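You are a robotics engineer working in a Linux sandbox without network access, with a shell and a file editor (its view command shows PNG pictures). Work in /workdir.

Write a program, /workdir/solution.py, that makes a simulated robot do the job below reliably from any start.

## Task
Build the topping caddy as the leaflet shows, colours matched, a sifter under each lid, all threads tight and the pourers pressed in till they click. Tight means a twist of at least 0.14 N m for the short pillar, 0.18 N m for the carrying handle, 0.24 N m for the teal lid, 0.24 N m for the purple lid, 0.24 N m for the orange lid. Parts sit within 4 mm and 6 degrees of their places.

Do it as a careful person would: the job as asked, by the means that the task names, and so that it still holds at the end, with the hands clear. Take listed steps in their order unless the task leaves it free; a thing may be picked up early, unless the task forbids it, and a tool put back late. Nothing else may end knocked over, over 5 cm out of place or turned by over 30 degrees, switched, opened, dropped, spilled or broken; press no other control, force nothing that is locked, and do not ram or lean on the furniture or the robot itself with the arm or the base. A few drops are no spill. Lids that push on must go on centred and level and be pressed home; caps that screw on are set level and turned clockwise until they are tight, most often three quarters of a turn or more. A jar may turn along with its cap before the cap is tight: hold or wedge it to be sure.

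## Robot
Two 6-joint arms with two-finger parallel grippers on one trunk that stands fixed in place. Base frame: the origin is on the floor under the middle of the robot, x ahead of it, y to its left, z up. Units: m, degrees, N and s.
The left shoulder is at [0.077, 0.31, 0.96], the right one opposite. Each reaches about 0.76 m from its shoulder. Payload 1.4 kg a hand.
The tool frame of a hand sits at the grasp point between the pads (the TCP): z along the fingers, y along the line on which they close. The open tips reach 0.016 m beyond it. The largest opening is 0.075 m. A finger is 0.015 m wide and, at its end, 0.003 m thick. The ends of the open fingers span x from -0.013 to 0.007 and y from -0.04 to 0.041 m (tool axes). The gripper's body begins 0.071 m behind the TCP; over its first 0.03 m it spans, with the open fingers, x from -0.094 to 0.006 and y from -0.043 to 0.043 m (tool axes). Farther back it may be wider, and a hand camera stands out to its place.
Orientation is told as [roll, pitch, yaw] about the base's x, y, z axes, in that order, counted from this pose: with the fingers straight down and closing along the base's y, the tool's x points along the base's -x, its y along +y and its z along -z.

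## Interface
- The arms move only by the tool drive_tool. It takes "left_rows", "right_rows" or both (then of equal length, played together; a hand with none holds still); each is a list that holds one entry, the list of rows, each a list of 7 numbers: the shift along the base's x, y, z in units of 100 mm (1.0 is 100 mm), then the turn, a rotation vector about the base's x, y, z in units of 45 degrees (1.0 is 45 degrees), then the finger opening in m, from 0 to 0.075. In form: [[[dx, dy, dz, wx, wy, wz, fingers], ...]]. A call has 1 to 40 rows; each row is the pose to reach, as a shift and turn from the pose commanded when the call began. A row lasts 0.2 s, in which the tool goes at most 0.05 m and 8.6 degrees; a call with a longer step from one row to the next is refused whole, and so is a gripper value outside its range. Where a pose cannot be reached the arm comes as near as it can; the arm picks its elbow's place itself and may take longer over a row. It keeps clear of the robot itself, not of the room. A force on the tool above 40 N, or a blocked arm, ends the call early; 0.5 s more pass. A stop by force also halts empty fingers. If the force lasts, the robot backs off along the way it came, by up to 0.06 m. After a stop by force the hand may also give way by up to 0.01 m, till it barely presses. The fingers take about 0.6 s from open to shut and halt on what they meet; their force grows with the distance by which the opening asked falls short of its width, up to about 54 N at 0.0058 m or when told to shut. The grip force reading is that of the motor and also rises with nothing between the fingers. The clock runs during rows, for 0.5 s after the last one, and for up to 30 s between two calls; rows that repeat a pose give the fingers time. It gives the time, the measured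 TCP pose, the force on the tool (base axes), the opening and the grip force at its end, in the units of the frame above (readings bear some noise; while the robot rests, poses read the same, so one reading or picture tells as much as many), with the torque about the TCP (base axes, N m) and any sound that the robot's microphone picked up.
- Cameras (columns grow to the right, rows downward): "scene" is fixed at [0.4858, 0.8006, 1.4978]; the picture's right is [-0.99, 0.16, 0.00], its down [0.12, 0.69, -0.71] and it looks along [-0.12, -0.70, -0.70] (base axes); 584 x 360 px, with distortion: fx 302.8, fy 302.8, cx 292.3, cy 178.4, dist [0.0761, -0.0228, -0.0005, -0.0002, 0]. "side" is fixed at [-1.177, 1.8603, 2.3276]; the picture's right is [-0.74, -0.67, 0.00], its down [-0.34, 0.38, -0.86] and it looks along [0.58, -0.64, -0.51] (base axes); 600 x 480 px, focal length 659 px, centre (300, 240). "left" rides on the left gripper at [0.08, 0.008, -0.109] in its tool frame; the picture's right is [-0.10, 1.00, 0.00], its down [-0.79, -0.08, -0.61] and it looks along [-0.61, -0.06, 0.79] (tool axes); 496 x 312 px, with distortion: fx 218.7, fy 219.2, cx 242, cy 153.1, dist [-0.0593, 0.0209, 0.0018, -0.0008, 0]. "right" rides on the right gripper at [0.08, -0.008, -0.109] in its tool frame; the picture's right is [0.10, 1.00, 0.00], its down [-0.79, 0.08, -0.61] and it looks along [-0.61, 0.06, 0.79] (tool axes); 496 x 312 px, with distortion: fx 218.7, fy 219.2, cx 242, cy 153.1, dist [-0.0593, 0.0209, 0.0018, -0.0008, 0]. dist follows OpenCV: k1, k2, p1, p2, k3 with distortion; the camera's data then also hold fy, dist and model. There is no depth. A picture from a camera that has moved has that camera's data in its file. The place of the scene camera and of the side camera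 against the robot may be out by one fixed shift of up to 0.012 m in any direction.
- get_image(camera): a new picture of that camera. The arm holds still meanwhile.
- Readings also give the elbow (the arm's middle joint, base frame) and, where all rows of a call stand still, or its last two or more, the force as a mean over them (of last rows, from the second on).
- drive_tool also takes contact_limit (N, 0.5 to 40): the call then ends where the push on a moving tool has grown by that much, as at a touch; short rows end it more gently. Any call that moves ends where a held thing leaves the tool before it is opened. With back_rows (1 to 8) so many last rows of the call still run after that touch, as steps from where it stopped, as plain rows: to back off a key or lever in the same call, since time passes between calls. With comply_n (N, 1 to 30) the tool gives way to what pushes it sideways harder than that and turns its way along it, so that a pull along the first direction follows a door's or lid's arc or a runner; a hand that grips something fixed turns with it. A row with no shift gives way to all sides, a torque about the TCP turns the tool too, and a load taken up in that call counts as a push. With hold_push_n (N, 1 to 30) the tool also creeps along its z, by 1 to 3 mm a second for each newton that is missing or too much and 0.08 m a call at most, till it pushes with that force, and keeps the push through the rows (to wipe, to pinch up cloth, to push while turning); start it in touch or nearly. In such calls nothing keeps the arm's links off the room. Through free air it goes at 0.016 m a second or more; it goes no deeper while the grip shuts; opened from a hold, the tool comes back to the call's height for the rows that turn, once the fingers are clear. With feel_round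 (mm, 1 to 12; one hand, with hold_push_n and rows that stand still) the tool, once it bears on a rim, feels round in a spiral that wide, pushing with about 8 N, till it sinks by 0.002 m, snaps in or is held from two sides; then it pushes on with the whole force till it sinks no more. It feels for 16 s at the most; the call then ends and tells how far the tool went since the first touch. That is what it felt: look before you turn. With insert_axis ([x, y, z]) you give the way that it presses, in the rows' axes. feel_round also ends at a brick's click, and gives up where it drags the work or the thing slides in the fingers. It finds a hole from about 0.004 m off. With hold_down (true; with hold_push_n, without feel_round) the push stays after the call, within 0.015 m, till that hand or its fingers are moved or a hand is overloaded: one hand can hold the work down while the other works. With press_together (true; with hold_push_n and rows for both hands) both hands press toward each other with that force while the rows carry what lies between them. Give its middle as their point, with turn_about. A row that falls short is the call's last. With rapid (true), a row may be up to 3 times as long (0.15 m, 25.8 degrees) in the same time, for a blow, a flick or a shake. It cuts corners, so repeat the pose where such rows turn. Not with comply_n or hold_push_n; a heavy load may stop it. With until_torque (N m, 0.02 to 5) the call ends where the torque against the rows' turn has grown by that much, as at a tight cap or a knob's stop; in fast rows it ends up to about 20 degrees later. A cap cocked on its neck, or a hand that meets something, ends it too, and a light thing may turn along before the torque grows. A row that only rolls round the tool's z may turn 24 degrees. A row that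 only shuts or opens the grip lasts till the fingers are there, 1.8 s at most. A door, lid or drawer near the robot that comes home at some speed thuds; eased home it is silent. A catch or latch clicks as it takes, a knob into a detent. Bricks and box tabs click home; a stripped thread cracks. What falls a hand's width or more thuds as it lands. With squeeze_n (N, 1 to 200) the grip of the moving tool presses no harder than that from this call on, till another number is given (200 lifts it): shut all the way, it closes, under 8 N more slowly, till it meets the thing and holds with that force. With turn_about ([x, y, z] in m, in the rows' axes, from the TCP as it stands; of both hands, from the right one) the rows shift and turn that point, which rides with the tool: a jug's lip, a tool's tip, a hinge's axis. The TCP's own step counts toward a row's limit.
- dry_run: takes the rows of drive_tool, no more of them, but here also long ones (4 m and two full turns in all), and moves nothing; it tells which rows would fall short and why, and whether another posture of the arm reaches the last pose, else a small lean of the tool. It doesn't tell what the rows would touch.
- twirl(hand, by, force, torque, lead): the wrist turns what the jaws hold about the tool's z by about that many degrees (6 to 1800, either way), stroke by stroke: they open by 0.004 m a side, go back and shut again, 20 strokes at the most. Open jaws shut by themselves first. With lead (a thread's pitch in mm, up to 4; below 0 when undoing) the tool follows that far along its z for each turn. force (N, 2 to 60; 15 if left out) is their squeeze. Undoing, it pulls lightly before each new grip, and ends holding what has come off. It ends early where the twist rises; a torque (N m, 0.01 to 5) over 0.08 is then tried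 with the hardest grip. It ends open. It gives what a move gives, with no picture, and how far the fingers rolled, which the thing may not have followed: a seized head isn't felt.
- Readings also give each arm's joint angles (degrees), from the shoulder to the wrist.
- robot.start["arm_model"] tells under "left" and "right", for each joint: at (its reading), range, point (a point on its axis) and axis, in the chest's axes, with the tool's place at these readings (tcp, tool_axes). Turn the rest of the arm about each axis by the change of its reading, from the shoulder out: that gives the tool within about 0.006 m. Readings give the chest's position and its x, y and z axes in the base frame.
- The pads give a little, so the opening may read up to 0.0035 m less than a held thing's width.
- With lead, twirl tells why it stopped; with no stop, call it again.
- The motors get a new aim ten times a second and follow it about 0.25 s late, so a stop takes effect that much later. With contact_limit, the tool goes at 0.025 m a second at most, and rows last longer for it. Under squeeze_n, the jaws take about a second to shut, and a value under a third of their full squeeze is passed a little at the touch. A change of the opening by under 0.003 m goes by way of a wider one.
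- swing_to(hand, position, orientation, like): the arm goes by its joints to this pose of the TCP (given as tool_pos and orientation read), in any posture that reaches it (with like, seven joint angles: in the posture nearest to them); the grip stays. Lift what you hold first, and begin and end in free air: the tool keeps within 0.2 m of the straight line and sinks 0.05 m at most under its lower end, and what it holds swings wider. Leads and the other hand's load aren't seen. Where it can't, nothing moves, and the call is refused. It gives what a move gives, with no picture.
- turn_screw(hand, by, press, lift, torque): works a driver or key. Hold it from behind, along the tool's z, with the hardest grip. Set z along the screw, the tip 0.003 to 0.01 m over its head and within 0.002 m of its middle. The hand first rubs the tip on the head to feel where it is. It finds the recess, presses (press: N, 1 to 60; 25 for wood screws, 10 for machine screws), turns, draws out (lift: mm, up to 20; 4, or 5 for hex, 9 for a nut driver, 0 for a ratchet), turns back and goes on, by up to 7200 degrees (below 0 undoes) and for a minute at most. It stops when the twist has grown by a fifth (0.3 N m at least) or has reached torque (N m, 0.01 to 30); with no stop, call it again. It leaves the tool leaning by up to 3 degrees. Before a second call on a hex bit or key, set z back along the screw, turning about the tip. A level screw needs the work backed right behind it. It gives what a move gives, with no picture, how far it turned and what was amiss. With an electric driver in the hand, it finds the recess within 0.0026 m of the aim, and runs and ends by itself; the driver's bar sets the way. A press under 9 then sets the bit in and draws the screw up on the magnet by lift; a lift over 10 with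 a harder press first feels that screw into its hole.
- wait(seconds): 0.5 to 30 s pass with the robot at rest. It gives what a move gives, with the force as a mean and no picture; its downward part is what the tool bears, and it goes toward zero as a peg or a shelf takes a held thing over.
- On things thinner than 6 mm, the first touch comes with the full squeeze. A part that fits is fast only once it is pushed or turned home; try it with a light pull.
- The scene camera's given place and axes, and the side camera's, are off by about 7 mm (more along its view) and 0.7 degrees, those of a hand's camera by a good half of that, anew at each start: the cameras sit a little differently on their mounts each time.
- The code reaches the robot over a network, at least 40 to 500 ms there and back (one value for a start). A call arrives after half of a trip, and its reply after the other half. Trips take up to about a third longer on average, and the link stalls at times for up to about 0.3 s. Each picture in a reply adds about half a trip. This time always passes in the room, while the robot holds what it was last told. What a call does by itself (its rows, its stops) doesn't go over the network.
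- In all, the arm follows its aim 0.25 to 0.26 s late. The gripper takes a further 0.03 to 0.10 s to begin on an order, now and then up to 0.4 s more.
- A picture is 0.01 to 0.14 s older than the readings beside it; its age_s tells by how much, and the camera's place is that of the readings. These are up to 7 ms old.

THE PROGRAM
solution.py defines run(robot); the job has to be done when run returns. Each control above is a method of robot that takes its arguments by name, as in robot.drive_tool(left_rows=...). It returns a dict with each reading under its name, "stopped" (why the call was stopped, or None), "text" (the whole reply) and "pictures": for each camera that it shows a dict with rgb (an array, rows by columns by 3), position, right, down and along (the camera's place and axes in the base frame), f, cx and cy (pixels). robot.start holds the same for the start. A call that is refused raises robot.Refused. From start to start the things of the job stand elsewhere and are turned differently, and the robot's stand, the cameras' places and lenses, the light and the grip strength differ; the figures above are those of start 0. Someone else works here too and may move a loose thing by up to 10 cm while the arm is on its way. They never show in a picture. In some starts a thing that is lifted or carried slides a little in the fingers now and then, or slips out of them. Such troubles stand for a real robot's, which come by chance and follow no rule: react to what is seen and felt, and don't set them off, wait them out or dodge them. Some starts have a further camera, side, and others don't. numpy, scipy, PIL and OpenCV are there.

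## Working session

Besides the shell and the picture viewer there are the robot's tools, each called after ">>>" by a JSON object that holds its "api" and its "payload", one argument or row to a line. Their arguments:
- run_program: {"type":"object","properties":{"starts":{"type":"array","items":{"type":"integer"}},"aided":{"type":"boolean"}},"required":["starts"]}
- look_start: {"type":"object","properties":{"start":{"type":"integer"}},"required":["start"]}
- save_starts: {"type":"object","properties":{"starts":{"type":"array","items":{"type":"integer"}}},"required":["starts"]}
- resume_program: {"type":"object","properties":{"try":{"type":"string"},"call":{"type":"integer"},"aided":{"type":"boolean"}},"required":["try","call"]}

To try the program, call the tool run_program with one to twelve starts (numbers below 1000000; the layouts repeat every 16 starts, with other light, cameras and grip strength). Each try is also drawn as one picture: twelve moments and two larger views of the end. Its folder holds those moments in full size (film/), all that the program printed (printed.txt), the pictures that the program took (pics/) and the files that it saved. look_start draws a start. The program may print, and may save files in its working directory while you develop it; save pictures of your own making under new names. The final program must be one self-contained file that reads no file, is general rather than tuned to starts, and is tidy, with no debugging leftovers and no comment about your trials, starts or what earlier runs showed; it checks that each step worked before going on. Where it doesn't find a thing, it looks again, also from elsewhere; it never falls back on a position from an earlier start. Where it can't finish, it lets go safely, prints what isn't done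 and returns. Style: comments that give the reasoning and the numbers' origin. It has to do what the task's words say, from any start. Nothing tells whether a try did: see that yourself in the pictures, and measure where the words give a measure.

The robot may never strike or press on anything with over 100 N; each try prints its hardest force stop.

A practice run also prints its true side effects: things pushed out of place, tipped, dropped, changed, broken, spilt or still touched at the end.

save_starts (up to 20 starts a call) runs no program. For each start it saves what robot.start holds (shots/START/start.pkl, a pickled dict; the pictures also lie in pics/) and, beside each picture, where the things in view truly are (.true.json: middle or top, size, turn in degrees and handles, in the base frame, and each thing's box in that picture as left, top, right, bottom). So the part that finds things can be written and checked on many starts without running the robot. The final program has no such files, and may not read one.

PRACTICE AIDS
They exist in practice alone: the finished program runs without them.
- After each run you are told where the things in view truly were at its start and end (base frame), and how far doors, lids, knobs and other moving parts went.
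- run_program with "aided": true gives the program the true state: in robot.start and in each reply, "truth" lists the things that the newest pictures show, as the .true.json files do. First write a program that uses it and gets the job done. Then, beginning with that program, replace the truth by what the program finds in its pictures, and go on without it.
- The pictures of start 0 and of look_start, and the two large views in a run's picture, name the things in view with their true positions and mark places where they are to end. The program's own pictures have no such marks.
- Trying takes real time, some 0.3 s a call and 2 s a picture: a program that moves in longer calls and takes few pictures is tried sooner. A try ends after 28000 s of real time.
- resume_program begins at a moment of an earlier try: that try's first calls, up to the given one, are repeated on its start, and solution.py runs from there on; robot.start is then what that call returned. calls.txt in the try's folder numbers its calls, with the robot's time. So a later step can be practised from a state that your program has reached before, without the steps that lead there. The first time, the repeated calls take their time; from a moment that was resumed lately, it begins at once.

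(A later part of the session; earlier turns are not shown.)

```bash
cd /workdir; cat src/g_motion.py; cat dev/dv.py dev/mk.py dev/rec.py dev/ed.py
```

```text
# -------------------------------------------------------------------- motion

MARGIN = 18 * MM            # kept on free moves: the arm trails its rows and cuts their corners
ROW = 0.2                   # seconds that a row lasts
FAR = 40 * MM               # clearances beyond this are not worked out
SWEEP = np.array([0.5, 0.45, 0.4, 0.25, 0.2, 0.14])     # m that the hand moves per radian of each joint
LINKS = [(1, 2, 0.040), (2, 3, 0.038), (3, 4, 0.042)]   # from joint, to joint, half thickness
SHELF = box((-150, 150), (-500, 500), (700, 915), 100)     # the arms stand on it


class Trouble(Exception):
    """A step did not go as it should."""


class NoWay(Trouble):
    """An arm cannot get there."""


def ease(n):
    """n fractions up to 1 that start and end gently."""
    t = np.arange(1, n + 1) / n
    return (t + t * t * (3 - 2 * t)) / 2


def between(A, B, fractions):
    d = difference(B, A)
    return np.array([nudged(A, d * t) for t in fractions])


class Mover(Bench):
    """Moves the arms by their true poses, round all that is known to be in the way."""

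    snaps = 0       # how many the microphone has picked up

    def call(self, control, **arguments):
        reply = getattr(self.robot, control)(**arguments)
        for arm in self.arms:
            arm.read(reply)
        self.snaps += any(line.startswith('heard') and 'snap' in line for line in reply['text'].split('\n'))
        return reply

    def clearance(self, arm, q, width=None, ignore=(), support=None):
        """For postures q (n, 6), the least distance of arm, hand and load from all else.
        The fingertips may come close to `support`, on which the part that they are to hold stands."""
        T, joints = arm.chain(np.asarray(q))
        groups = [apply(place, solid.skin) for solid, place in hand_solids(arm.side, arm.aim if width is None else width)]
        tips = (0, len(FINGER_HULLS)) if support else ()
        things = [p for p in self.things() if p not in ignore]
        groups += [apply(inverse(arm.world()) @ p.world(), p.shape.skin) for p in things if p.carrier() is arm]
        things = [p for p in things if p.carrier() is not arm]
        obstacles = [(p.shape, p.world()) for p in things]
        other = self.other(arm)
        if other not in ignore:
            obstacles += [(solid, other.world() @ place) for solid, place in hand_solids(other.side, other.width)]
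        obstacles += [(SHELF, pose())] + [(LEAFLET, pose())] * (LEAFLET not in ignore)
        # As long as a part is not found, it may stand anywhere.
        floor = max([TABLE] + [p.world()[2, 3] + p.shape.height if p.parent else p.foot + p.shape.height
                               for p in self.parts if not p.bottom().known])
        least = np.full(len(T), FAR)
        centres = np.array([apply(place, solid.centre) for solid, place in obstacles])
        sizes = np.array([solid.size for solid, _ in obstacles])
        for k, P in enumerate(groups):
            if k not in tips:
                least = np.minimum(least, (T[:, 2, :3] @ P.T).min(1) + T[:, 2, 3] - floor)
            middle = P.mean(0)
            reach = np.linalg.norm(P - middle, axis=1).max()
            near = np.linalg.norm((T[:, :3, :3] @ middle + T[:, :3, 3])[:, None] - centres, axis=2) - sizes - reach < FAR
            if k in tips and support in things:
                near[:, things.index(support)] = False
            for j in np.flatnonzero(near.any(0)):
                solid, place = obstacles[j]
                i = np.flatnonzero(near[:, j])
                M = inverse(place) @ T[i]
                i, M = (a[solid.distance(M[:, :3, :3] @ middle + M[:, :3, 3]) - reach < least[i]] for a in (i, M))
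                if len(i):
                    Q = P @ M[:, :3, :3].transpose(0, 2, 1) + M[:, None, :3, 3]
                    least[i] = np.minimum(least[i], solid.distance(Q.reshape(-1, 3)).reshape(len(i), -1).min(1))
        balls, radii = link_balls(joints)
        for solid, place in obstacles[:-2]:
            gap = solid.distance(apply(inverse(place), balls.reshape(-1, 3))).reshape(len(T), -1) - radii
            least = np.minimum(least, gap.min(1))
        if other not in ignore:
            theirs = link_balls(other.chain(other.posture())[1])[0]
            mine = np.concatenate([balls, (T @ [-0.044, 0, -0.09, 1])[:, None, :3]], 1)
            least = np.minimum(least, np.linalg.norm(mine[:, :, None] - theirs, axis=3).min((1, 2)) - 0.11)
        return least

    def route(self, arm, goal, ignore, margin):
        """Postures to pass on the way to `goal`: the shortest safe way over some raised and drawn-back ones."""
        ends = np.array([arm.posture(), goal])
        spare = np.minimum(self.clearance(arm, ends, ignore=ignore), margin)
        slack = np.clip(spare / 4, 1.5 * MM, 4 * MM)
        stops = np.array([shifted(T, up * Z - back * unit((T[:3, 3] - arm.shoulder) * [1, 1, 0]))
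                          for T in arm.chain(np.vstack([ends, ends.mean(0)]))[0]
                          for up in (0, 0.03, 0.06, 0.1, 0.15, 0.21, 0.28) for back in (0, 0.04, 0.09, 0.16) if up or back])
        q = arm.solve(stops)
        q = np.vstack([ends, q[arm.room(q) > 2 * DEG]])
        cost = np.linalg.norm((q[:, None] - q) * SWEEP, axis=2)
        cost = cost + 0.02 * (cost > 0)
        checked = set()
        for _ in range(250):
            distance, before = dijkstra(cost, indices=1, return_predecessors=True)
            if np.isinf(distance[0]):
                break
            way = [0]
            while way[-1] != 1:
                way.append(before[way[-1]])
            for a, b in zip(way, way[1:]):
                if (a, b) not in checked:
                    n = int(cost[a, b] / 0.012) + 2
                    along = q[a] + np.linspace(0, 1, n)[:, None] * (q[b] - q[a])
                    # Near its ends a way may be as tight as they are.
                    gone = np.linalg.norm((along[:, None] - ends) * SWEEP, axis=2)
                    need = np.minimum(margin, (spare - slack + 0.06 * gone).min(1))
                    tight = self.clearance(arm, along, ignore=ignore) < need
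                    if tight.any():
                        cost[a, b] = cost[b, a] = 0
                        for node, bad in ((a, tight[0]), (b, tight[-1])):
                            if bad:
                                cost[node], cost[:, node] = 0, 0
                        break
                    checked.add((a, b))
            else:
                return list(q[way])
        return []

    def drive(self, arm, postures, widths=None, wrench=None, **options):
        """Sends true postures as rows. Without a `wrench` to exert the hand is in free air, and its sag is learned."""
        reply = self.send(arm, arm.commands(np.asarray(postures), np.zeros(6) if wrench is None else wrench), widths, **options)
        if wrench is None and not reply['stopped']:
            # A move ends half a millimetre off at random, so only part of a small miss is put down to sag.
            miss = arm.strain()
            arm.sag = arm.sag + miss - 0.5 * np.clip(miss, -0.25 * DEG, 0.25 * DEG)
        return reply

    def glide(self, arm, T, speed=0.06, **options):
        """A straight move to the tool pose T, at about `speed` (m/s)."""
        d = difference(T, arm.world())
        n = int(max(length(d[:3]), 0.12 * length(d[3:])) / (speed * ROW)) + 1
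        return self.drive(arm, arm.solve(between(arm.world(), T, np.r_[ease(n), 1])), **options)

    def settle(self, arm, T, tolerance=1.2 * MM):
        """Brings the tool to T in free air. Friction leaves each move a little short, so it takes a few."""
        for _ in range(3):
            d = difference(T, arm.world())
            self.note('settle', arm, d)  # DEV
            if length(d[:3]) < tolerance and length(d[3:]) < tolerance / 0.1:
                break
            self.glide(arm, T)

    def send(self, arm, commands, widths=None, **options):
        """Sends commanded poses as rows; a step too long for one row is split."""
        rows, last = [], arm.command
        for T, width in zip(commands, np.broadcast_to(arm.aim if widths is None else widths, len(commands))):
            d = difference(T, last)
            n = int(max(length(d[:3]) / 0.048, length(d[3:]) / (8.4 * DEG))) + 1
            rows += [(S, width) for S in between(last, T, np.arange(1, n + 1) / n)]
            last = T
        for i in range(0, len(rows), 40):
            numbers = [[*(difference(T, arm.command) / np.repeat([0.1, 45 * DEG], 3)), width] for T, width in rows[i:i + 40]]
            reply = self.call('drive_tool', **{arm.side + '_rows': [np.round(numbers, 6).tolist()]}, **options)
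            arm.command, arm.aim = rows[i:i + 40][-1]
            self.note('drive', arm, reply)  # DEV
            if reply['stopped']:
                arm.command, arm.sense = arm.reading, np.zeros(6)
                break
            arm.note_way([T for T, _ in rows[i:i + 40]])
        if arm.held and (arm.width < arm.pinch - 6 * MM or 'left the' in (reply['stopped'] or '')):
            raise Trouble(f'the {arm.held.name} slipped out of the fingers')
        return reply

    def travel(self, arm, T, width=None, ignore=(), shoo=True):
        """A free move to the tool pose T. With `shoo`, an idle other arm that bars the way is parked."""
        goal = arm.solve(T)
        if arm.room(goal) < 0:
            raise NoWay(f'out of the {arm.side} arm\'s reach')
        if width is not None:
            arm.aim = width
        way = self.route(arm, goal, ignore, MARGIN)
        if not way and shoo and not self.other(arm).held:
            self.park(self.other(arm), shoo=False)
            way = self.route(arm, goal, ignore, MARGIN)
        pace = 1 if way else 0.5        # a narrow way is taken slowly
        way = way or self.route(arm, goal, ignore, MARGIN / 2)
        if not way:
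            raise NoWay(f'no safe way for the {arm.side} arm')
        postures = []
        for a, b in zip(way, way[1:]):
            d = difference(*arm.chain(np.array([a, b]))[0])
            n = int(max(length(d[:3]) / 0.028, length(d[3:]) / (6 * DEG)) / pace) + 2
            postures += list(a + ease(n)[:, None] * (b - a))
        reply = self.drive(arm, postures + postures[-1:])
        if reply['stopped']:
            raise Trouble(f'the {arm.side} arm was stopped on its way: {reply["stopped"]}')

    def vantage(self, arm, point, far=0.28, heading=0.0, elevation=55 * DEG, ignore=(), radius=0.0):
        """A safe pose with a clear view of a point and of `radius` to each side of it, as near as may be to the
        wishes. Headings count from the arm's own."""
        options, costs = [], []
        for d, turn, lean, angle in product((0.16, 0.2, 0.24, 0.28, 0.33, 0.39), np.arange(-90, 91, 15) * DEG,
                                            np.arange(-10, 61, 10) * DEG, (13 * DEG, 20 * DEG)):
            # The camera sees past the fingers from 2 to 30 degrees ahead of the tool's z.
            T = hand_pose(point, arm.bearing(point) + turn, lean)
            options.append(shifted(T, -T[:3, :3] @ (arm.mount[:3, 3] + d * np.array([-np.sin(angle), 0, np.cos(angle)]))))
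            costs.append(((d - far) / 0.05) ** 2 + (wrap(turn - heading, np.pi) / 0.35) ** 2 + ((np.pi / 2 - lean - angle - elevation) / 0.2) ** 2
                         + (angle < 15 * DEG))
        options = np.array(options)[np.argsort(costs)]
        q = arm.solve(options)
        options, q = (a[arm.room(q) > 4 * DEG] for a in (options, q))
        screens = [s for owner, group in self.screens(arm).items() if owner is not arm and owner not in ignore for s in group]
        for i in range(0, len(q), 20):
            for T, gap in zip(options[i:i + 20], self.clearance(arm, q[i:i + 20])):
                points = point + np.outer([-radius, 0, radius], T[:3, 1])
                if gap > MARGIN + 5 * MM and not hidden(screens, (T @ arm.mount)[:3, 3], points).any():
                    return T
        raise NoWay(f'the {arm.side} camera cannot get a view')

    def look_at(self, arm, point, *wishes, **more):
        self.travel(arm, self.vantage(arm, np.asarray(point), *wishes, **more))
        return self.look(arm)

    def park(self, arm, shoo=True):
        """Draws a hand back to its own side, above the bench's edge."""
        T = hand_pose([0.29, 0.40 * arm.sign, 0.97], 0.3 * arm.sign, 10 * DEG)
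        if length(T[:3, 3] - arm.world()[:3, 3]) > 0.02:
            self.travel(arm, T, shoo=shoo)


def link_balls(joints):
    """An arm's links as rows of balls: their centres (..., n, 3) and radii."""
    t = np.linspace(0, 1, 6)[:, None]
    return (np.concatenate([joints[..., a, None, :] * (1 - t) + joints[..., b, None, :] * t for a, b, _ in LINKS], -2),
            np.repeat([radius for _, _, radius in LINKS], len(t)))
# helpers for experiments
import os,glob
U=np.repeat([MM,DEG],3)
def ckpt(b,name):
    r=b.robot; n=b.__dict__.pop('note',None); b.robot=None
    t=[x[2]['time_s'] for x in r.log if 'time_s' in x[2]]
    pickle.dump(b,open(f'ck_{name}.pkl','wb')); b.robot=r
    if n: b.note=n
    print(f'## checkpoint {name} call {len(r.log)} t={t[-1] if t else 0}')
def restore(r,run,name,cls):
    b=pickle.load(open(glob.glob(f'/workdir/runs/{run}*/ck_{name}.pkl')[0],'rb')); b.robot=r; b.__class__=cls
    for a in b.arms: a.read(r.start)
    b.base.shape,b.plate.shape,b.pillar.shape,b.handle.shape,b.rack.shape=BASE,PLATE,PILLAR,HANDLE,RACK
    for s in b.sifters: s.shape=SIFTER
    for d,f in ((b.cruets,cruet_shape),(b.pourers,pourer_shape),(b.shakers,shaker_shape),(b.lids,lid_shape)):
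        for c in d: d[c].shape=f(c)
    return b
def tru(b,p,label=''):
    c=compare(p,getattr(b.robot,'latest',[]))
    print(' ',label,p.name,*(('belief-truth',c[0].round(1),'truth',c[1]['centre'],c[1]['yaw'],c[1]['tilt'],'belief yaw %.0f tilt %.1f'%(yaw_of(p.world())/DEG,tilt_of(p.world())/DEG)) if c else ['no truth']))
def last(b): return [x[2] for x in b.robot.log if 'time_s' in x[2]][-1]
def show(*Ss):
    for i,l in enumerate(LEANS): print('%3.0f'%(l/DEG),*[''.join('.' if v<=0 else str(min(9,int(v*10))) for v in S[i]) for S in Ss])
def tr(b,p):
    if isinstance(p,str): t=[t for t in b.robot.latest if t['name']==p]; t=t[0] if t else None
    else: c=compare(p,getattr(b.robot,'latest',[])); t=c and c[1]
    return '%s %s %s'%((np.array(t['centre'])*1e3).round().astype(int),t['yaw'],t['tilt']) if t else '?'
def st(b,arm,label='',*names):
    r=last(b)
    extra=[l[:110] for l in r['text'].split('\n') if l.split(':')[0].split('_')[0] not in('left','right','time','chest position','chest axes') and 'joints allow' not in l]
    print(' ',label,'z %.1f h %.1f'%((arm.world()[2,3]-TABLE)/MM,heading_of(arm.world())/DEG),'F',r[arm.side+'_wrist_force'],r[arm.side+'_ft_torque'],'w',r[arm.side+'_grip_width'],r[arm.side+'_gripper_force'],*[tr(b,n) for n in names],extra or '')
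def verbose(b,parts,more=()):
    def note(what,*a):
        if what=='measure' and a[1] in parts and a[2].shown: f=a[2]; print('    see',a[0].camera.parent.side[0],a[1].name,'%d/%d'%(f.matched,f.shown),'s %.1f'%f.surprise(),(f.nudge/U).round(1))
        if what=='plan': print('plan',a[0].name,'%.2f'%a[1],a[2].arm.side,'h %.0f lean %.0f head %.0f -> %.0f'%(a[2].grip.height/MM,a[2].lean/DEG,a[2].heading/DEG,a[3].heading/DEG))
        if what=='twist': print('    twist',a[2],'%.1f'%(heading_of(a[0].world())/DEG),tr(b,a[1]),*[tr(b,m) for m in more])
        if what=='stroke': print('    stroke %.0f'%(heading_of(a[0].world())/DEG),last(b)[a[0].side+'_ft_torque'][2],'STOP' if last(b)['stopped'] else '',tr(b,a[1]),*[tr(b,m) for m in more])
        if what=='doubt': print('    doubt %.2f at %.0f'%(a[0]/MM,a[1]/DEG))
        if what=='lowered': print('    lowered',(a[2].offset(a[1])/MM).round(1),tr(b,a[1]),tr(b,a[2].parent))
    b.note=note
def weigh(b,arm):
    f=np.mean([b.call('wait',seconds=.5)[arm.side+'_wrist_force'] for _ in range(1)],0); print('  force',f,'sag',(arm.sag/DEG).round(2))
def job(b,part,seat,more=()):
    verbose(b,[part],more); take,give=b.plan(part,seat); b.pick(take,part); weigh(b,take.arm); b.insert(give,part,seat); return give
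def done(b,hold,part,seat):
    print('left',b.leave(hold,part,seat),(seat.offset(part)/MM).round(1),tr(b,part),tr(b,seat.parent),tr(b,b.base)); b.park(hold.arm)
def watch(b):
    """saves an overlay for each look"""
    os.makedirs('ov',exist_ok=True); old=b.note
    def note(what,*a):
        old(what,*a)
        if what=='look':
            pic=b.robot.log[-1][2]['pictures'][a[0].camera.parent.side]
            cv2.imwrite('ov/%03d.jpg'%len(b.robot.log),drawall(b,a[0],pic))
    b.note=note
def job(b,part,seat,more=()):
    verbose(b,[part],more); watch(b); take,give=b.plan(part,seat); b.pick(take,part); weigh(b,take.arm); b.insert(give,part,seat); return give
def nm(p): return p.name.replace(' ','_')
def err(b,p,ref=None):
    """belief minus truth of p relative to ref, mm"""
    L=getattr(b.robot,'latest',[]); c=compare(p,L); d=ref and compare(ref,L)
    if not c: return '?'
    return str((c[0]-(d[0] if d else 0)).round().astype(int)).replace('  ',' ')+'t%s'%c[1]['tilt']
def logged(b):
    cur={}
    def P(*a): print('[%d]'%len(b.robot.log),*a)
    def note(what,*a):
        if what=='plan':
            cur['p']=a[0]; P('plan',a[0].name,'%.2f'%a[1],*([a[2].arm.side,'h %.0f lean %.0f head %.0f -> %.0f'%(a[2].grip.height/MM,a[2].lean/DEG,a[2].heading/DEG,a[3].heading/DEG)] if a[1] else []))
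        if what=='measure' and a[2].shown and (a[1] is cur.get('p') or a[1].carrier() or a[1] is cur.get('s')):
            f=a[2]; P('   see',a[0].camera.parent.side[0],a[1].name,'%d/%d'%(f.matched,f.shown),'s %.1f'%f.surprise(),(f.nudge/U).round(1))
        if what=='twist': print('     twist',a[2],'%.1f'%(heading_of(a[0].world())/DEG),tr(b,a[1]),tr(b,a[1].parent))
        if what=='stroke': P('   stroke %.0f'%(heading_of(a[0].world())/DEG),last(b)[a[0].side+'_ft_torque'][2],last(b)[a[0].side+'_wrist_force'],'STOP' if last(b)['stopped'] else '',tr(b,a[1]),tr(b,a[1].parent))
        if what=='doubt': print('    doubt %.2f at %.0f'%(a[0]/MM,a[1]/DEG))
        if what=='lowered': P('   lowered to %.1f'%(a[3]/MM),(a[2].offset(a[1])/MM).round(1),'err',err(b,a[1],a[2].parent),'F',last(b)[a[0].side+'_wrist_force'])
        if what=='drag': P('   drag',(a[0]/U).round(1),tr(b,b.base),tr(b,b.pillar))
        if what=='press': P('   press',a[3],b.snaps,(a[2].offset(a[1])/MM).round(1))
        if what=='meeting': P('   meeting',a[0],a[1])
        if what=='drive' and a[1]['stopped'] and 'torque' not in a[1]['stopped']: P('   STOPPED',a[1]['stopped'])
        if what=='drive':
            h=[l for l in a[1]['text'].split('\n') if l.startswith('heard')]
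            if h: P('   ',h)
    b.note=note; watch(b)
    def checkpoint(name,*extra):
        b.extra=extra; del b.checkpoint; ckpt(b,'%s_%s'%(nm(cur['p']) if 'p' in cur else '',name)); b.checkpoint=checkpoint
    b.checkpoint=checkpoint; b.cur=cur
def restore(r,run,name,cls=None):
    b=pickle.load(open(glob.glob(f'/workdir/runs/{run}*/ck_{name}.pkl')[0],'rb')); b.robot=r; b.__class__=Job
    for a in b.arms: a.read(r.start)
    b.base.shape,b.plate.shape,b.pillar.shape,b.handle.shape,b.rack.shape=BASE,PLATE,PILLAR,HANDLE,RACK
    for s in b.sifters: s.shape=SIFTER
    for d,f in ((b.cruets,cruet_shape),(b.pourers,pourer_shape),(b.shakers,shaker_shape),(b.lids,lid_shape)):
        for c in d: d[c].shape=f(c)
    old=b.__dict__.get('cur',{}); logged(b); b.cur.update(old); return b
def rest(b,until=None):
    for part,seat,finish in b.steps():
        if part.seat: continue
        s=seat(); b.cur['s']=s.parent; b.fit(part,s,finish)
        print('  DONE',part.name,(s.offset(part)/MM).round(1),tr(b,part),tr(b,s.parent),tr(b,b.base)); b.checkpoint('done')
        if part.name==until: break
def handgap(TR,wR,TL,wL):
    A=[(s,TR@T) for s,T in hand_solids('right',wR)]; B=[(s,TL@T) for s,T in hand_solids('left',wL)]
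    best=(9,)
    for i,(a,Ta) in enumerate(A):
        for j,(s,T) in enumerate(B):
            best=min(best,(s.distance(apply(inverse(T)@Ta,a.skin)).min(),i,j))
    return '%.0f(%d,%d)'%(best[0]/MM,*best[1:])
# usage: mk.py experiment.py   -> solution.py runs dev/<experiment> on top of src
import sys
open('/workdir/solution.py','w').write(f'''import sys; sys.path.insert(0,'/workdir/dev')
import lib, rec, traceback
exec(compile(open('/workdir/dev/{sys.argv[1]}').read(),'{sys.argv[1]}','exec'),lib.__dict__)
def run(robot):
    r=rec.Recorder(robot)
    out=sys.stdout; sys.stdout=open('log.txt','w',buffering=1); end='ok'
    try: lib.experiment(r)
    except Exception as x: traceback.print_exc(file=sys.stdout); end=repr(x)[:150]
    finally: r.save(); sys.stdout.close(); sys.stdout=out; print(end)
''')
# development wrapper: records all calls, so that a try can be replayed offline
import pickle,time,copy
class Recorder:
    def __init__(s,robot): s._r=robot; s.start=robot.start; s.Refused=robot.Refused; s.log=[]; s.truth={}; s.take(robot.start)
    def take(s,r):
        if r.get('truth') is not None:
            s.latest=r['truth']
    def __getattr__(s,name):
        if name.startswith('_') or name=='latest': raise AttributeError(name)
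        f=getattr(s._r,name)
        def g(**k):
            r=f(**k); s.log.append((name,k,r)); s.take(r); return r
        return g
    def save(s): pickle.dump((s.start,s.log),open('log.pkl','wb'))
class Ed:
    def __init__(s,f): s.f='/workdir/src/'+f; s.s=open(s.f).read()
    def rep(s,a,b):
        assert a in s.s,('missing',a)
        s.s=s.s.replace(a,b); s.save(); return s
    def cut(s,a,b,new):
        i=s.s.index(a); j=s.s.index(b,i+1) if b else len(s.s); s.s=s.s[:i]+new+s.s[j:]; s.save(); return s
    def save(s): open(s.f,'w').write(s.s)
```

```bash
cd /workdir; cat src/h_skills.py
```

```text
# -------------------------------------------------------------------- skills

# A part is pinched `height` above its foot, with the point of the pads that lies `depth` beyond the TCP.
Grip = namedtuple('Grip', 'height depth width')
GRIPS = {kind: [Grip(*np.array(g) * MM) for g in grips] for kind, grips in {
    'pillar': [(19, 7, 24.5)], 'plate': [(17, 8, 30)], 'handle': [(117, 2, 31.4)],
    'cruet': [(82, 0, 46), (127, 6, 23.2)], 'pourer': [(24, 8, 25.2)], 'shaker': [(68, 0, 46)],
    'sifter': [(17.5, 9, 42)], 'lid': [(14, 6, 51.6)]}.items()}
WEIGHTS = {'pillar': 0.3, 'plate': 1.5, 'handle': 0.4, 'cruet': 1, 'pourer': 0.1, 'shaker': 0.7, 'sifter': 0.1, 'lid': 0.1}
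LEANS, TURNS = np.arange(0, 86, 7.5) * DEG, np.arange(-120, 121, 7.5) * DEG
STANDOFF = 45 * MM      # from here the hand's camera sees a part just beyond the fingertips
LIFT, HOVER = 30 * MM, 15 * MM      # a part is raised by this much, and brought this high over its entry
# A thread's drag grows over its last 30 degrees, to about 0.12 N m over the asked twist; then comes a hard stop.
SPARE_TWIST = 0.1       # over the asked twist: the reading holds 0.04 N m of friction and 0.03 of noise
STOP_TWIST = 0.23       # and this much over it is only read at the stop
TOUCH = 1.5             # N: enough to keep a part down on its seat, too little to shift the base
PLAY = 14 * MM          # the fingers open this much wider than a part
# Where on the bench the cameras look for parts.
STATIONS = {'left': [(0.50, 0.06), (0.39, 0.20), (0.39, 0.32), (0.40, 0.45), (0.58, 0.38)],
            'right': [(0.50, 0.06), (0.39, -0.10), (0.38, -0.22), (0.39, -0.33), (0.55, -0.26), (0.67, -0.12), (0.67, -0.28)]}
SIGHTS = np.array([(0, 58), (30, 48), (-30, 62), (50, 40), (-50, 40)]) * DEG     # heading and elevation, round by round

Hold = namedtuple('Hold', 'arm grip lean heading')


def hold_pose(hold, foot, turn=0.0):
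    """The tool pose in which a hand holds an upright part whose foot is at that point."""
    T = hand_pose(foot + Z * hold.grip.height, hold.heading + turn, hold.lean)
    return shifted(T, -hold.grip.depth * T[:3, 2])


def backed_off(T, way=STANDOFF):
    """T drawn back halfway between straight up and along the fingers."""
    return shifted(T, way * unit(Z - T[:3, 2]))


def opening(grip):
    return min(grip.width + PLAY, OPEN)


def strokes(comfort):
    """For each of TURNS, how far the hand can go on clockwise from there."""
    runs = np.zeros(len(TURNS))
    for i in range(1, len(TURNS)):
        runs[i] = (runs[i - 1] + TURNS[i] - TURNS[i - 1]) * (min(comfort[i - 1], comfort[i]) > 0.3)
    return runs


class Seat(namedtuple('Seat', 'parent at rest entry play torque')):
    """Where a part's foot belongs on its parent. It comes to lie `rest` above that before it is screwed
    or pressed home; `entry` above it, the two are just clear of each other. It goes in from `play` to the side."""

    def world(self, above=0.0):
        return (self.parent.world() if self.parent else pose()) @ pose(self.at + Z * above)

    def offset(self, part):
        """The part's foot in the seat's frame."""
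        return apply(inverse(self.world()), part.world()[:3, 3])


class Worker(Mover):
    """Picks parts up and brings them to their seats."""

    def glance(self, arm, point, *wishes, **more):
        """Looks at a point, if the camera can get there."""
        try:
            return self.look_at(arm, point, *wishes, **more)
        except NoWay:
            return {}

    def nearer_arm(self, point):
        return self.left if point[1] > 0.03 else self.right

    def survey(self):
        """Looks over the bench until each part has been seen from two places. A part that got lost
        is looked for first where it was."""
        for turn, elevation in SIGHTS:
            for arm in self.arms:
                lost = [p.world()[:2, 3] for p in self.missing() if p.sightings and self.nearer_arm(p.middle()) is arm]
                for x, y in lost:
                    if self.missing():
                        self.glance(arm, (x, y, TABLE + 0.03), 0.33, turn, elevation)
                self.confirm(arm, turn)
            for arm in self.arms:
                for x, y in STATIONS[arm.side]:
                    if self.missing():
                        self.glance(arm, (x, y, TABLE + 0.03), 0.28, turn, elevation)
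                self.confirm(arm, turn)
            if all(p.known and p.sightings > 1 for p in self.parts):
                return
        raise Trouble('not found: ' + ', '.join(p.name for p in self.parts if not p.known or p.sightings < 2))

    def confirm(self, arm, turn):
        """Takes a closer look at the parts on this arm's side that have been seen only once."""
        for part in self.parts:
            if part.known and part.sightings < 2 and self.nearer_arm(part.middle()) is arm:
                if not self.glance(arm, part.middle(), 0.2 + part.shape.size / 2, turn + 15 * DEG, ignore=[part]).get(part):
                    part.known = False
        self.park(arm)

    def comfort(self, arm, paths, width, ignore, support):
        """For paths (n, steps, 4, 4): 1 where all along there is room to spare, down to 0 where there is none."""
        q = arm.solve(paths)
        score = np.minimum(arm.room(q).min(1) / (10 * DEG), 1)
        for step in range(paths.shape[1]):
            ok = score > 0
            if ok.any():
                score[ok] = np.minimum(score[ok], self.clearance(arm, q[ok, step], width, ignore, support) / (12 * MM))
        return score

    def holds_at(self, arm, grip, part, foot, rise, support, mind_other=False):
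        """The comfort of each hold (lean, turn) on a part at `foot` that is to rise or sink by `rise`."""
        T = [hold_pose(Hold(arm, grip, lean, arm.bearing(foot) + turn), foot) for lean in LEANS for turn in TURNS]
        paths = np.array([[S, shifted(S, Z * rise), backed_off(S, STANDOFF / 2), backed_off(S)] for S in T])
        ignore = [part] if mind_other else [part, self.other(arm)]
        score = self.comfort(arm, paths, opening(grip), ignore, support).reshape(len(LEANS), -1)
        return score - (score > 0) * 0.03 * (TURNS / (60 * DEG)) ** 2

    def rise(self, part):
        """How far a part has to be lifted to be free."""
        return max(LIFT, part.seat.entry + HOVER - part.seat.offset(part)[2]) if part.parent else LIFT

    def plan(self, part, seat):
        """The best holds, for taking a part and for setting it on its seat, and their score. Both have the same lean."""
        best, foot, goal = (0, None, None), part.world()[:3, 3], seat.world()[:3, 3]
        for arm, grip in product(self.arms, GRIPS[part.shape.kind]):
            take = self.holds_at(arm, grip, part, foot, self.rise(part), part.parent or self.rack)
            if take.max() <= 0:
                continue
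            give = self.holds_at(arm, grip, part, goal, seat.entry + HOVER, seat.parent)
            for i, lean in enumerate(LEANS):
                pairs, runs = np.minimum(take[i][:, None], give[i]), strokes(give[i])
                turn = arm.bearing(goal) + TURNS - (arm.bearing(foot) + TURNS)[:, None]
                if part is self.plate:      # it has to arrive with its holes over the pockets
                    pairs[np.abs(wrap(turn + yaw_of(part.world()) - yaw_of(seat.world()), np.pi)) > 4 * DEG] = 0
                if seat.torque:             # the thread should catch in the first stroke
                    pairs = pairs * np.minimum(runs / (90 * DEG), 1) ** 0.5
                a, b = np.unravel_index(pairs.argmax(), pairs.shape)
                score = pairs[a, b] * (1 - 0.15 * ((lean - 25 * DEG) / (55 * DEG)) ** 2)
                if score > best[0]:
                    best = (score, Hold(arm, grip, lean, arm.bearing(foot) + TURNS[a]),
                            Hold(arm, grip, lean, arm.bearing(goal) + TURNS[b]))
        self.note('plan', part, *best)  # DEV
        return best

    def fingers(self, arm, width, **options):
        """Opens or shuts the fingers without moving the arm."""
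        return self.send(arm, [arm.command], width, **options)

    def grasp(self, hold, part):
        """Shuts the hand on a part, which the pads centre and square up between them."""
        arm, grip = hold.arm, hold.grip
        self.fingers(arm, 0.0)
        if not -5 * MM < arm.width - grip.width < 2 * MM:
            raise Trouble(f'the fingers closed to {arm.width / MM:.0f} mm on the {part.name}')

    def take_over(self, hold, part):
        """From now on the part rides with the hand, its axis midway between the pads."""
        arm, grip = hold.arm, hold.grip
        part.hand_over(arm, np.r_[0.4 * MM, 3 * MM, 0.4 * MM, 2 * DEG, 0.5 * DEG, 2 * DEG])
        axis = part.local[:3, 2]
        J = np.zeros((2, len(self.belief.cov)))
        J[:, part.slot] = lever(axis * grip.height)[1], lever(axis)[1] - np.eye(6)[1]
        self.belief.observe(J, -np.array([apply(part.local, Z * grip.height)[1], axis[1]]), [0.25 * MM, 0.3 * DEG])
        arm.held, arm.pinch, arm.load = part, arm.width, WEIGHTS[part.shape.kind]

    def allow_slip(self, arm, scale):
        """A held part may slide along the pads, mostly downward, and swing between them."""
        swing = lever(arm.held.local[:3, 3] - Z * 6 * MM) @ np.r_[0, 0, 0, Y]
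        modes = np.array([np.r_[arm.world()[2, :3], 0, 0, 0] * MM, swing * 0.8 * DEG, np.eye(6)[0] * 0.2 * MM, np.eye(6)[2] * 0.2 * MM])
        self.belief.cov[arm.held.slot, arm.held.slot] += scale ** 2 * modes.T @ modes

    def check_held(self, arm):
        """Looks at the held part, and again with more doubt if it is not as it was."""
        self.allow_slip(arm, 1)
        if self.look(arm, [arm.held]).get(arm.held) is False:
            self.allow_slip(arm, 6)
            self.look(arm, [arm.held])

    def pick(self, hold, part):
        arm, rise = hold.arm, self.rise(part)
        self.travel(arm, backed_off(hold_pose(hold, part.world()[:3, 3])), opening(hold.grip))
        if not self.look(arm, [part]).get(part):
            part.known = part.parent is not None
            raise Trouble(f'the {part.name} is not where it was')
        T = hold_pose(hold, part.world()[:3, 3])
        self.glide(arm, backed_off(T, 25 * MM))
        self.glide(arm, T, 0.04)
        self.settle(arm, T, 1.6 * MM)
        self.grasp(hold, part)
        self.take_over(hold, part)
        self.glide(arm, shifted(arm.world(), Z * rise), 0.04)

    def tool_for(self, part, seat, heading):
        """The tool pose that puts the held part at `seat`, turned about its axis to suit the hand's heading."""
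        T = seat @ inverse(part.local)
        turn = wrap(heading - heading_of(T))
        if part is self.plate:
            turn -= wrap(turn, np.pi)
        return turned(T, seat[:3, 3], seat[:3, 2] * turn)

    def doubt(self, part, seat):
        """How unsure it is where the part's foot is over its seat: the largest spread, and its heading."""
        spreads, ways = np.linalg.eigh(self.covariance(part, seat.parent)[:2, :2])
        return np.sqrt(spreads[1]), np.arctan2(ways[1, 1], ways[0, 1])

    def line_up(self, hold, part, seat, least_views):
        """Lines the held part up over its seat. A camera tells little along its line of sight, so if need be
        the other hand's camera goes to look across the way that is least sure."""
        arm, watcher = hold.arm, self.other(hold.arm)
        self.check_held(arm)
        point = seat.world(seat.entry + 5 * MM)[:3, 3]
        for views in range(3):
            doubt, way = self.doubt(part, seat)
            self.note('doubt', doubt, way)  # DEV
            if views >= least_views and doubt < seat.play / 2:
                break
            self.look_at(watcher, point, 0.18, way + np.pi / 2 - watcher.bearing(point), 30 * DEG,
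                         ignore=[part, seat.parent], radius=min(part.shape.radius, 25 * MM))
        T = self.tool_for(part, seat.world(seat.entry + 4 * MM), hold.heading)
        self.glide(arm, T, 0.03)
        self.settle(arm, T, min(seat.play * 0.7, 1.2 * MM))

    def stir(self, arm, T, radius):
        """Presses lightly while the hand spirals out from T and back, so that a part on a rim finds its hole."""
        t = np.linspace(0, 1, 38)[1:, None]
        spiral = radius * np.minimum(t / 0.8, (1 - t) / 0.2) * (X * np.cos(8 * np.pi * t) + Y * np.sin(8 * np.pi * t))
        self.drive(arm, arm.solve([shifted(T, v) for v in spiral]), wrench=np.r_[-Z * TOUCH, 0, 0, 0])

    def lower(self, hold, part, seat):
        """Lets the part down in short steps, so that it never bears hard on a rim. True if it got all the way."""
        arm, top = hold.arm, seat.entry + 4 * MM
        for height in np.linspace(top, seat.rest, int((top - seat.rest) / (13 * MM)) + 2)[1:]:
            self.glide(arm, self.tool_for(part, seat.world(height - 3 * MM), hold.heading), 0.025, wrench=np.zeros(6))
            for radius in (3 * MM, 5.5 * MM, None):
                self.note('lowered', arm, part, seat, height)  # DEV
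                above = seat.offset(part)[2]
                if above < height + 2.2 * MM:
                    break
                if not radius:
                    return False
                self.stir(arm, self.tool_for(part, seat.world(above - 1.5 * MM), hold.heading), radius)
        return True

    def insert(self, hold, part, seat):
        """Carries the held part to its seat and lets it down there. If it stays on a rim, it is lifted and aimed anew."""
        arm, watcher = hold.arm, self.other(hold.arm)
        self.travel(arm, self.tool_for(part, seat.world(seat.entry + HOVER), hold.heading))
        for attempt in range(5):
            self.line_up(hold, part, seat, attempt > 0)
            if self.lower(hold, part, seat):
                return self.park(watcher)
            self.glide(arm, self.tool_for(part, seat.world(seat.entry + 8 * MM), hold.heading), 0.03)
            self.belief.loosen(part.slot, spread(1, 1, 0.5, 0.5))
            self.belief.loosen(seat.parent.slot, spread(1, 0.1, 0.1, 0.3))
        raise Trouble(f'the {part.name} does not go in')

    def open_hand(self, hold):
        """Stops pushing, so that the arm will not spring off, and opens the fingers."""
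        arm = hold.arm
        arm.load = 0.0
        self.glide(arm, arm.world(), wrench=np.zeros(6))
        self.fingers(arm, opening(hold.grip))

    def wind(self, arm, axis, angle, speed, wrench, lead_in=0, **options):
        """Turns the hand about the upright through the point `axis`, at `speed` (rad/s), after `lead_in` rows at rest."""
        n = int(abs(angle) / (speed * ROW)) + 1
        poses = [turned(arm.world(), axis, Z * angle * t) for t in np.r_[[0] * lead_in, np.arange(1, n + 1) / n, 1, 1]]
        return self.drive(arm, arm.solve(poses), wrench=wrench, **options)

    def stroke(self, hold, part):
        """The hold from which the hand can turn the seated part farthest, and the heading at which it ends."""
        arm, foot = hold.arm, part.world()[:3, 3]
        comfort = self.holds_at(arm, hold.grip, part, foot, 0, part.parent)
        runs = np.minimum([strokes(row) for row in comfort], 135 * DEG)
        i, k = np.unravel_index(np.argmax(runs - 0.5 * np.abs(LEANS - hold.lean)[:, None] - 0.05 * np.abs(TURNS - runs / 2)), runs.shape)
        if not runs[i, k]:
            raise Trouble(f'there is no room to turn the {part.name}')
        start = arm.bearing(foot) + TURNS[k]
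        return hold._replace(lean=LEANS[i], heading=start), start - runs[i, k]

    def feel(self, hold, part):
        """The soft arm gives way to a seated part until the pads are centred on it, which tells where its axis is."""
        arm, up = hold.arm, part.world()[:3, 2] * hold.grip.height
        across, way = arm.world()[:3, 1], part.world()[:3, 3] + up - arm.world()[:3, 3]
        self.belief.loosen((part.parent if part.shape.kind == 'lid' else self.base).slot, spread(0.5, 0, 0, 0.2))
        J = across @ (lever(up) @ part.relative_jacobian(arm))[:3]
        self.belief.observe(J[None], np.array([-way @ across]), [0.5 * MM])
        self.note('feel', way @ across)  # DEV

    def regrip(self, hold, part):
        arm = hold.arm
        self.open_hand(hold)
        self.glide(arm, hold_pose(hold, part.world()[:3, 3]), 0.09)
        self.grasp(hold, part)
        self.feel(hold, part)

    def tighten(self, arm, part, end):
        """Turns on in short steps till the thread is at its stop. False if it still runs or the stroke ends."""
        twist, firm, begun = 0.0, 0, heading_of(arm.world())
        while wrap(heading_of(arm.world()) - end) > 0 and wrap(begun - heading_of(arm.world())) < 60 * DEG:
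            reply = self.wind(arm, part.world()[:3, 3], -6 * DEG, 20 * DEG, np.r_[0, 0, 0, 0, 0, -max(twist, 0)])
            twist = reply[arm.side + '_ft_torque'][2]
            self.note('twist', arm, part, twist)  # DEV
            firm += twist > part.seat.torque + SPARE_TWIST
            if twist > part.seat.torque + STOP_TWIST or firm > 4:
                return True
        return False

    def engage(self, hold, part, seat):
        """The held part rests on its thread, which from here on tells where it is. Gives the heading up to
        which the hand can turn it as it is held."""
        arm, foot = hold.arm, seat.world()[:3, 3]
        part.put(seat.parent, pose(seat.at + Z * seat.rest / 2), spread(0.3, 1, 0.3, 15))   # it sinks by `rest` on the way
        part.seat, arm.held = seat, None
        self.feel(hold, part)
        comfort = self.holds_at(arm, hold.grip, part, foot, 0, seat.parent)[np.argmin(np.abs(LEANS - hold.lean))]
        return hold.heading - strokes(comfort)[np.argmin(np.abs(TURNS + arm.bearing(foot) - hold.heading))]

    def screw(self, hold, part, end, next_stroke, push=TOUCH):
        """Turns a part clockwise, stroke by stroke, until it is tight. The first stroke ends at the heading `end`."""
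        arm = hold.arm
        for _ in range(40):
            while wrap(heading_of(arm.world()) - end) > 8 * DEG:
                reply = self.wind(arm, part.world()[:3, 3], wrap(end - heading_of(arm.world())), 30 * DEG,
                                  np.r_[0, 0, -push, 0, 0, 0], until_torque=0.2)
                self.note('stroke', arm, part)  # DEV
                self.feel(hold, part)
                if not reply['stopped']:
                    break
                if self.tighten(arm, part, end):
                    part.put(part.parent, pose(part.seat.at), spread(0.3, 0.3, 0.3, 15))
                    return hold
            hold, end = next_stroke
            self.regrip(hold, part)
        raise Trouble(f'the {part.name} does not get tight')

    def leave(self, hold, part, seat):
        """Lets go of a seated part, draws back and looks at it."""
        arm, held = hold.arm, hold.arm.held
        if held:
            held.hand_over(seat.parent, spread(1, 0.5, 1, 2))
            held.seat, arm.held = seat, None
        self.open_hand(hold)
        self.belief.loosen(self.base.slot, spread(1, 0, 0, 0.5))
        self.glide(arm, backed_off(arm.world()))
        return self.look(arm, [part]).get(part)
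```

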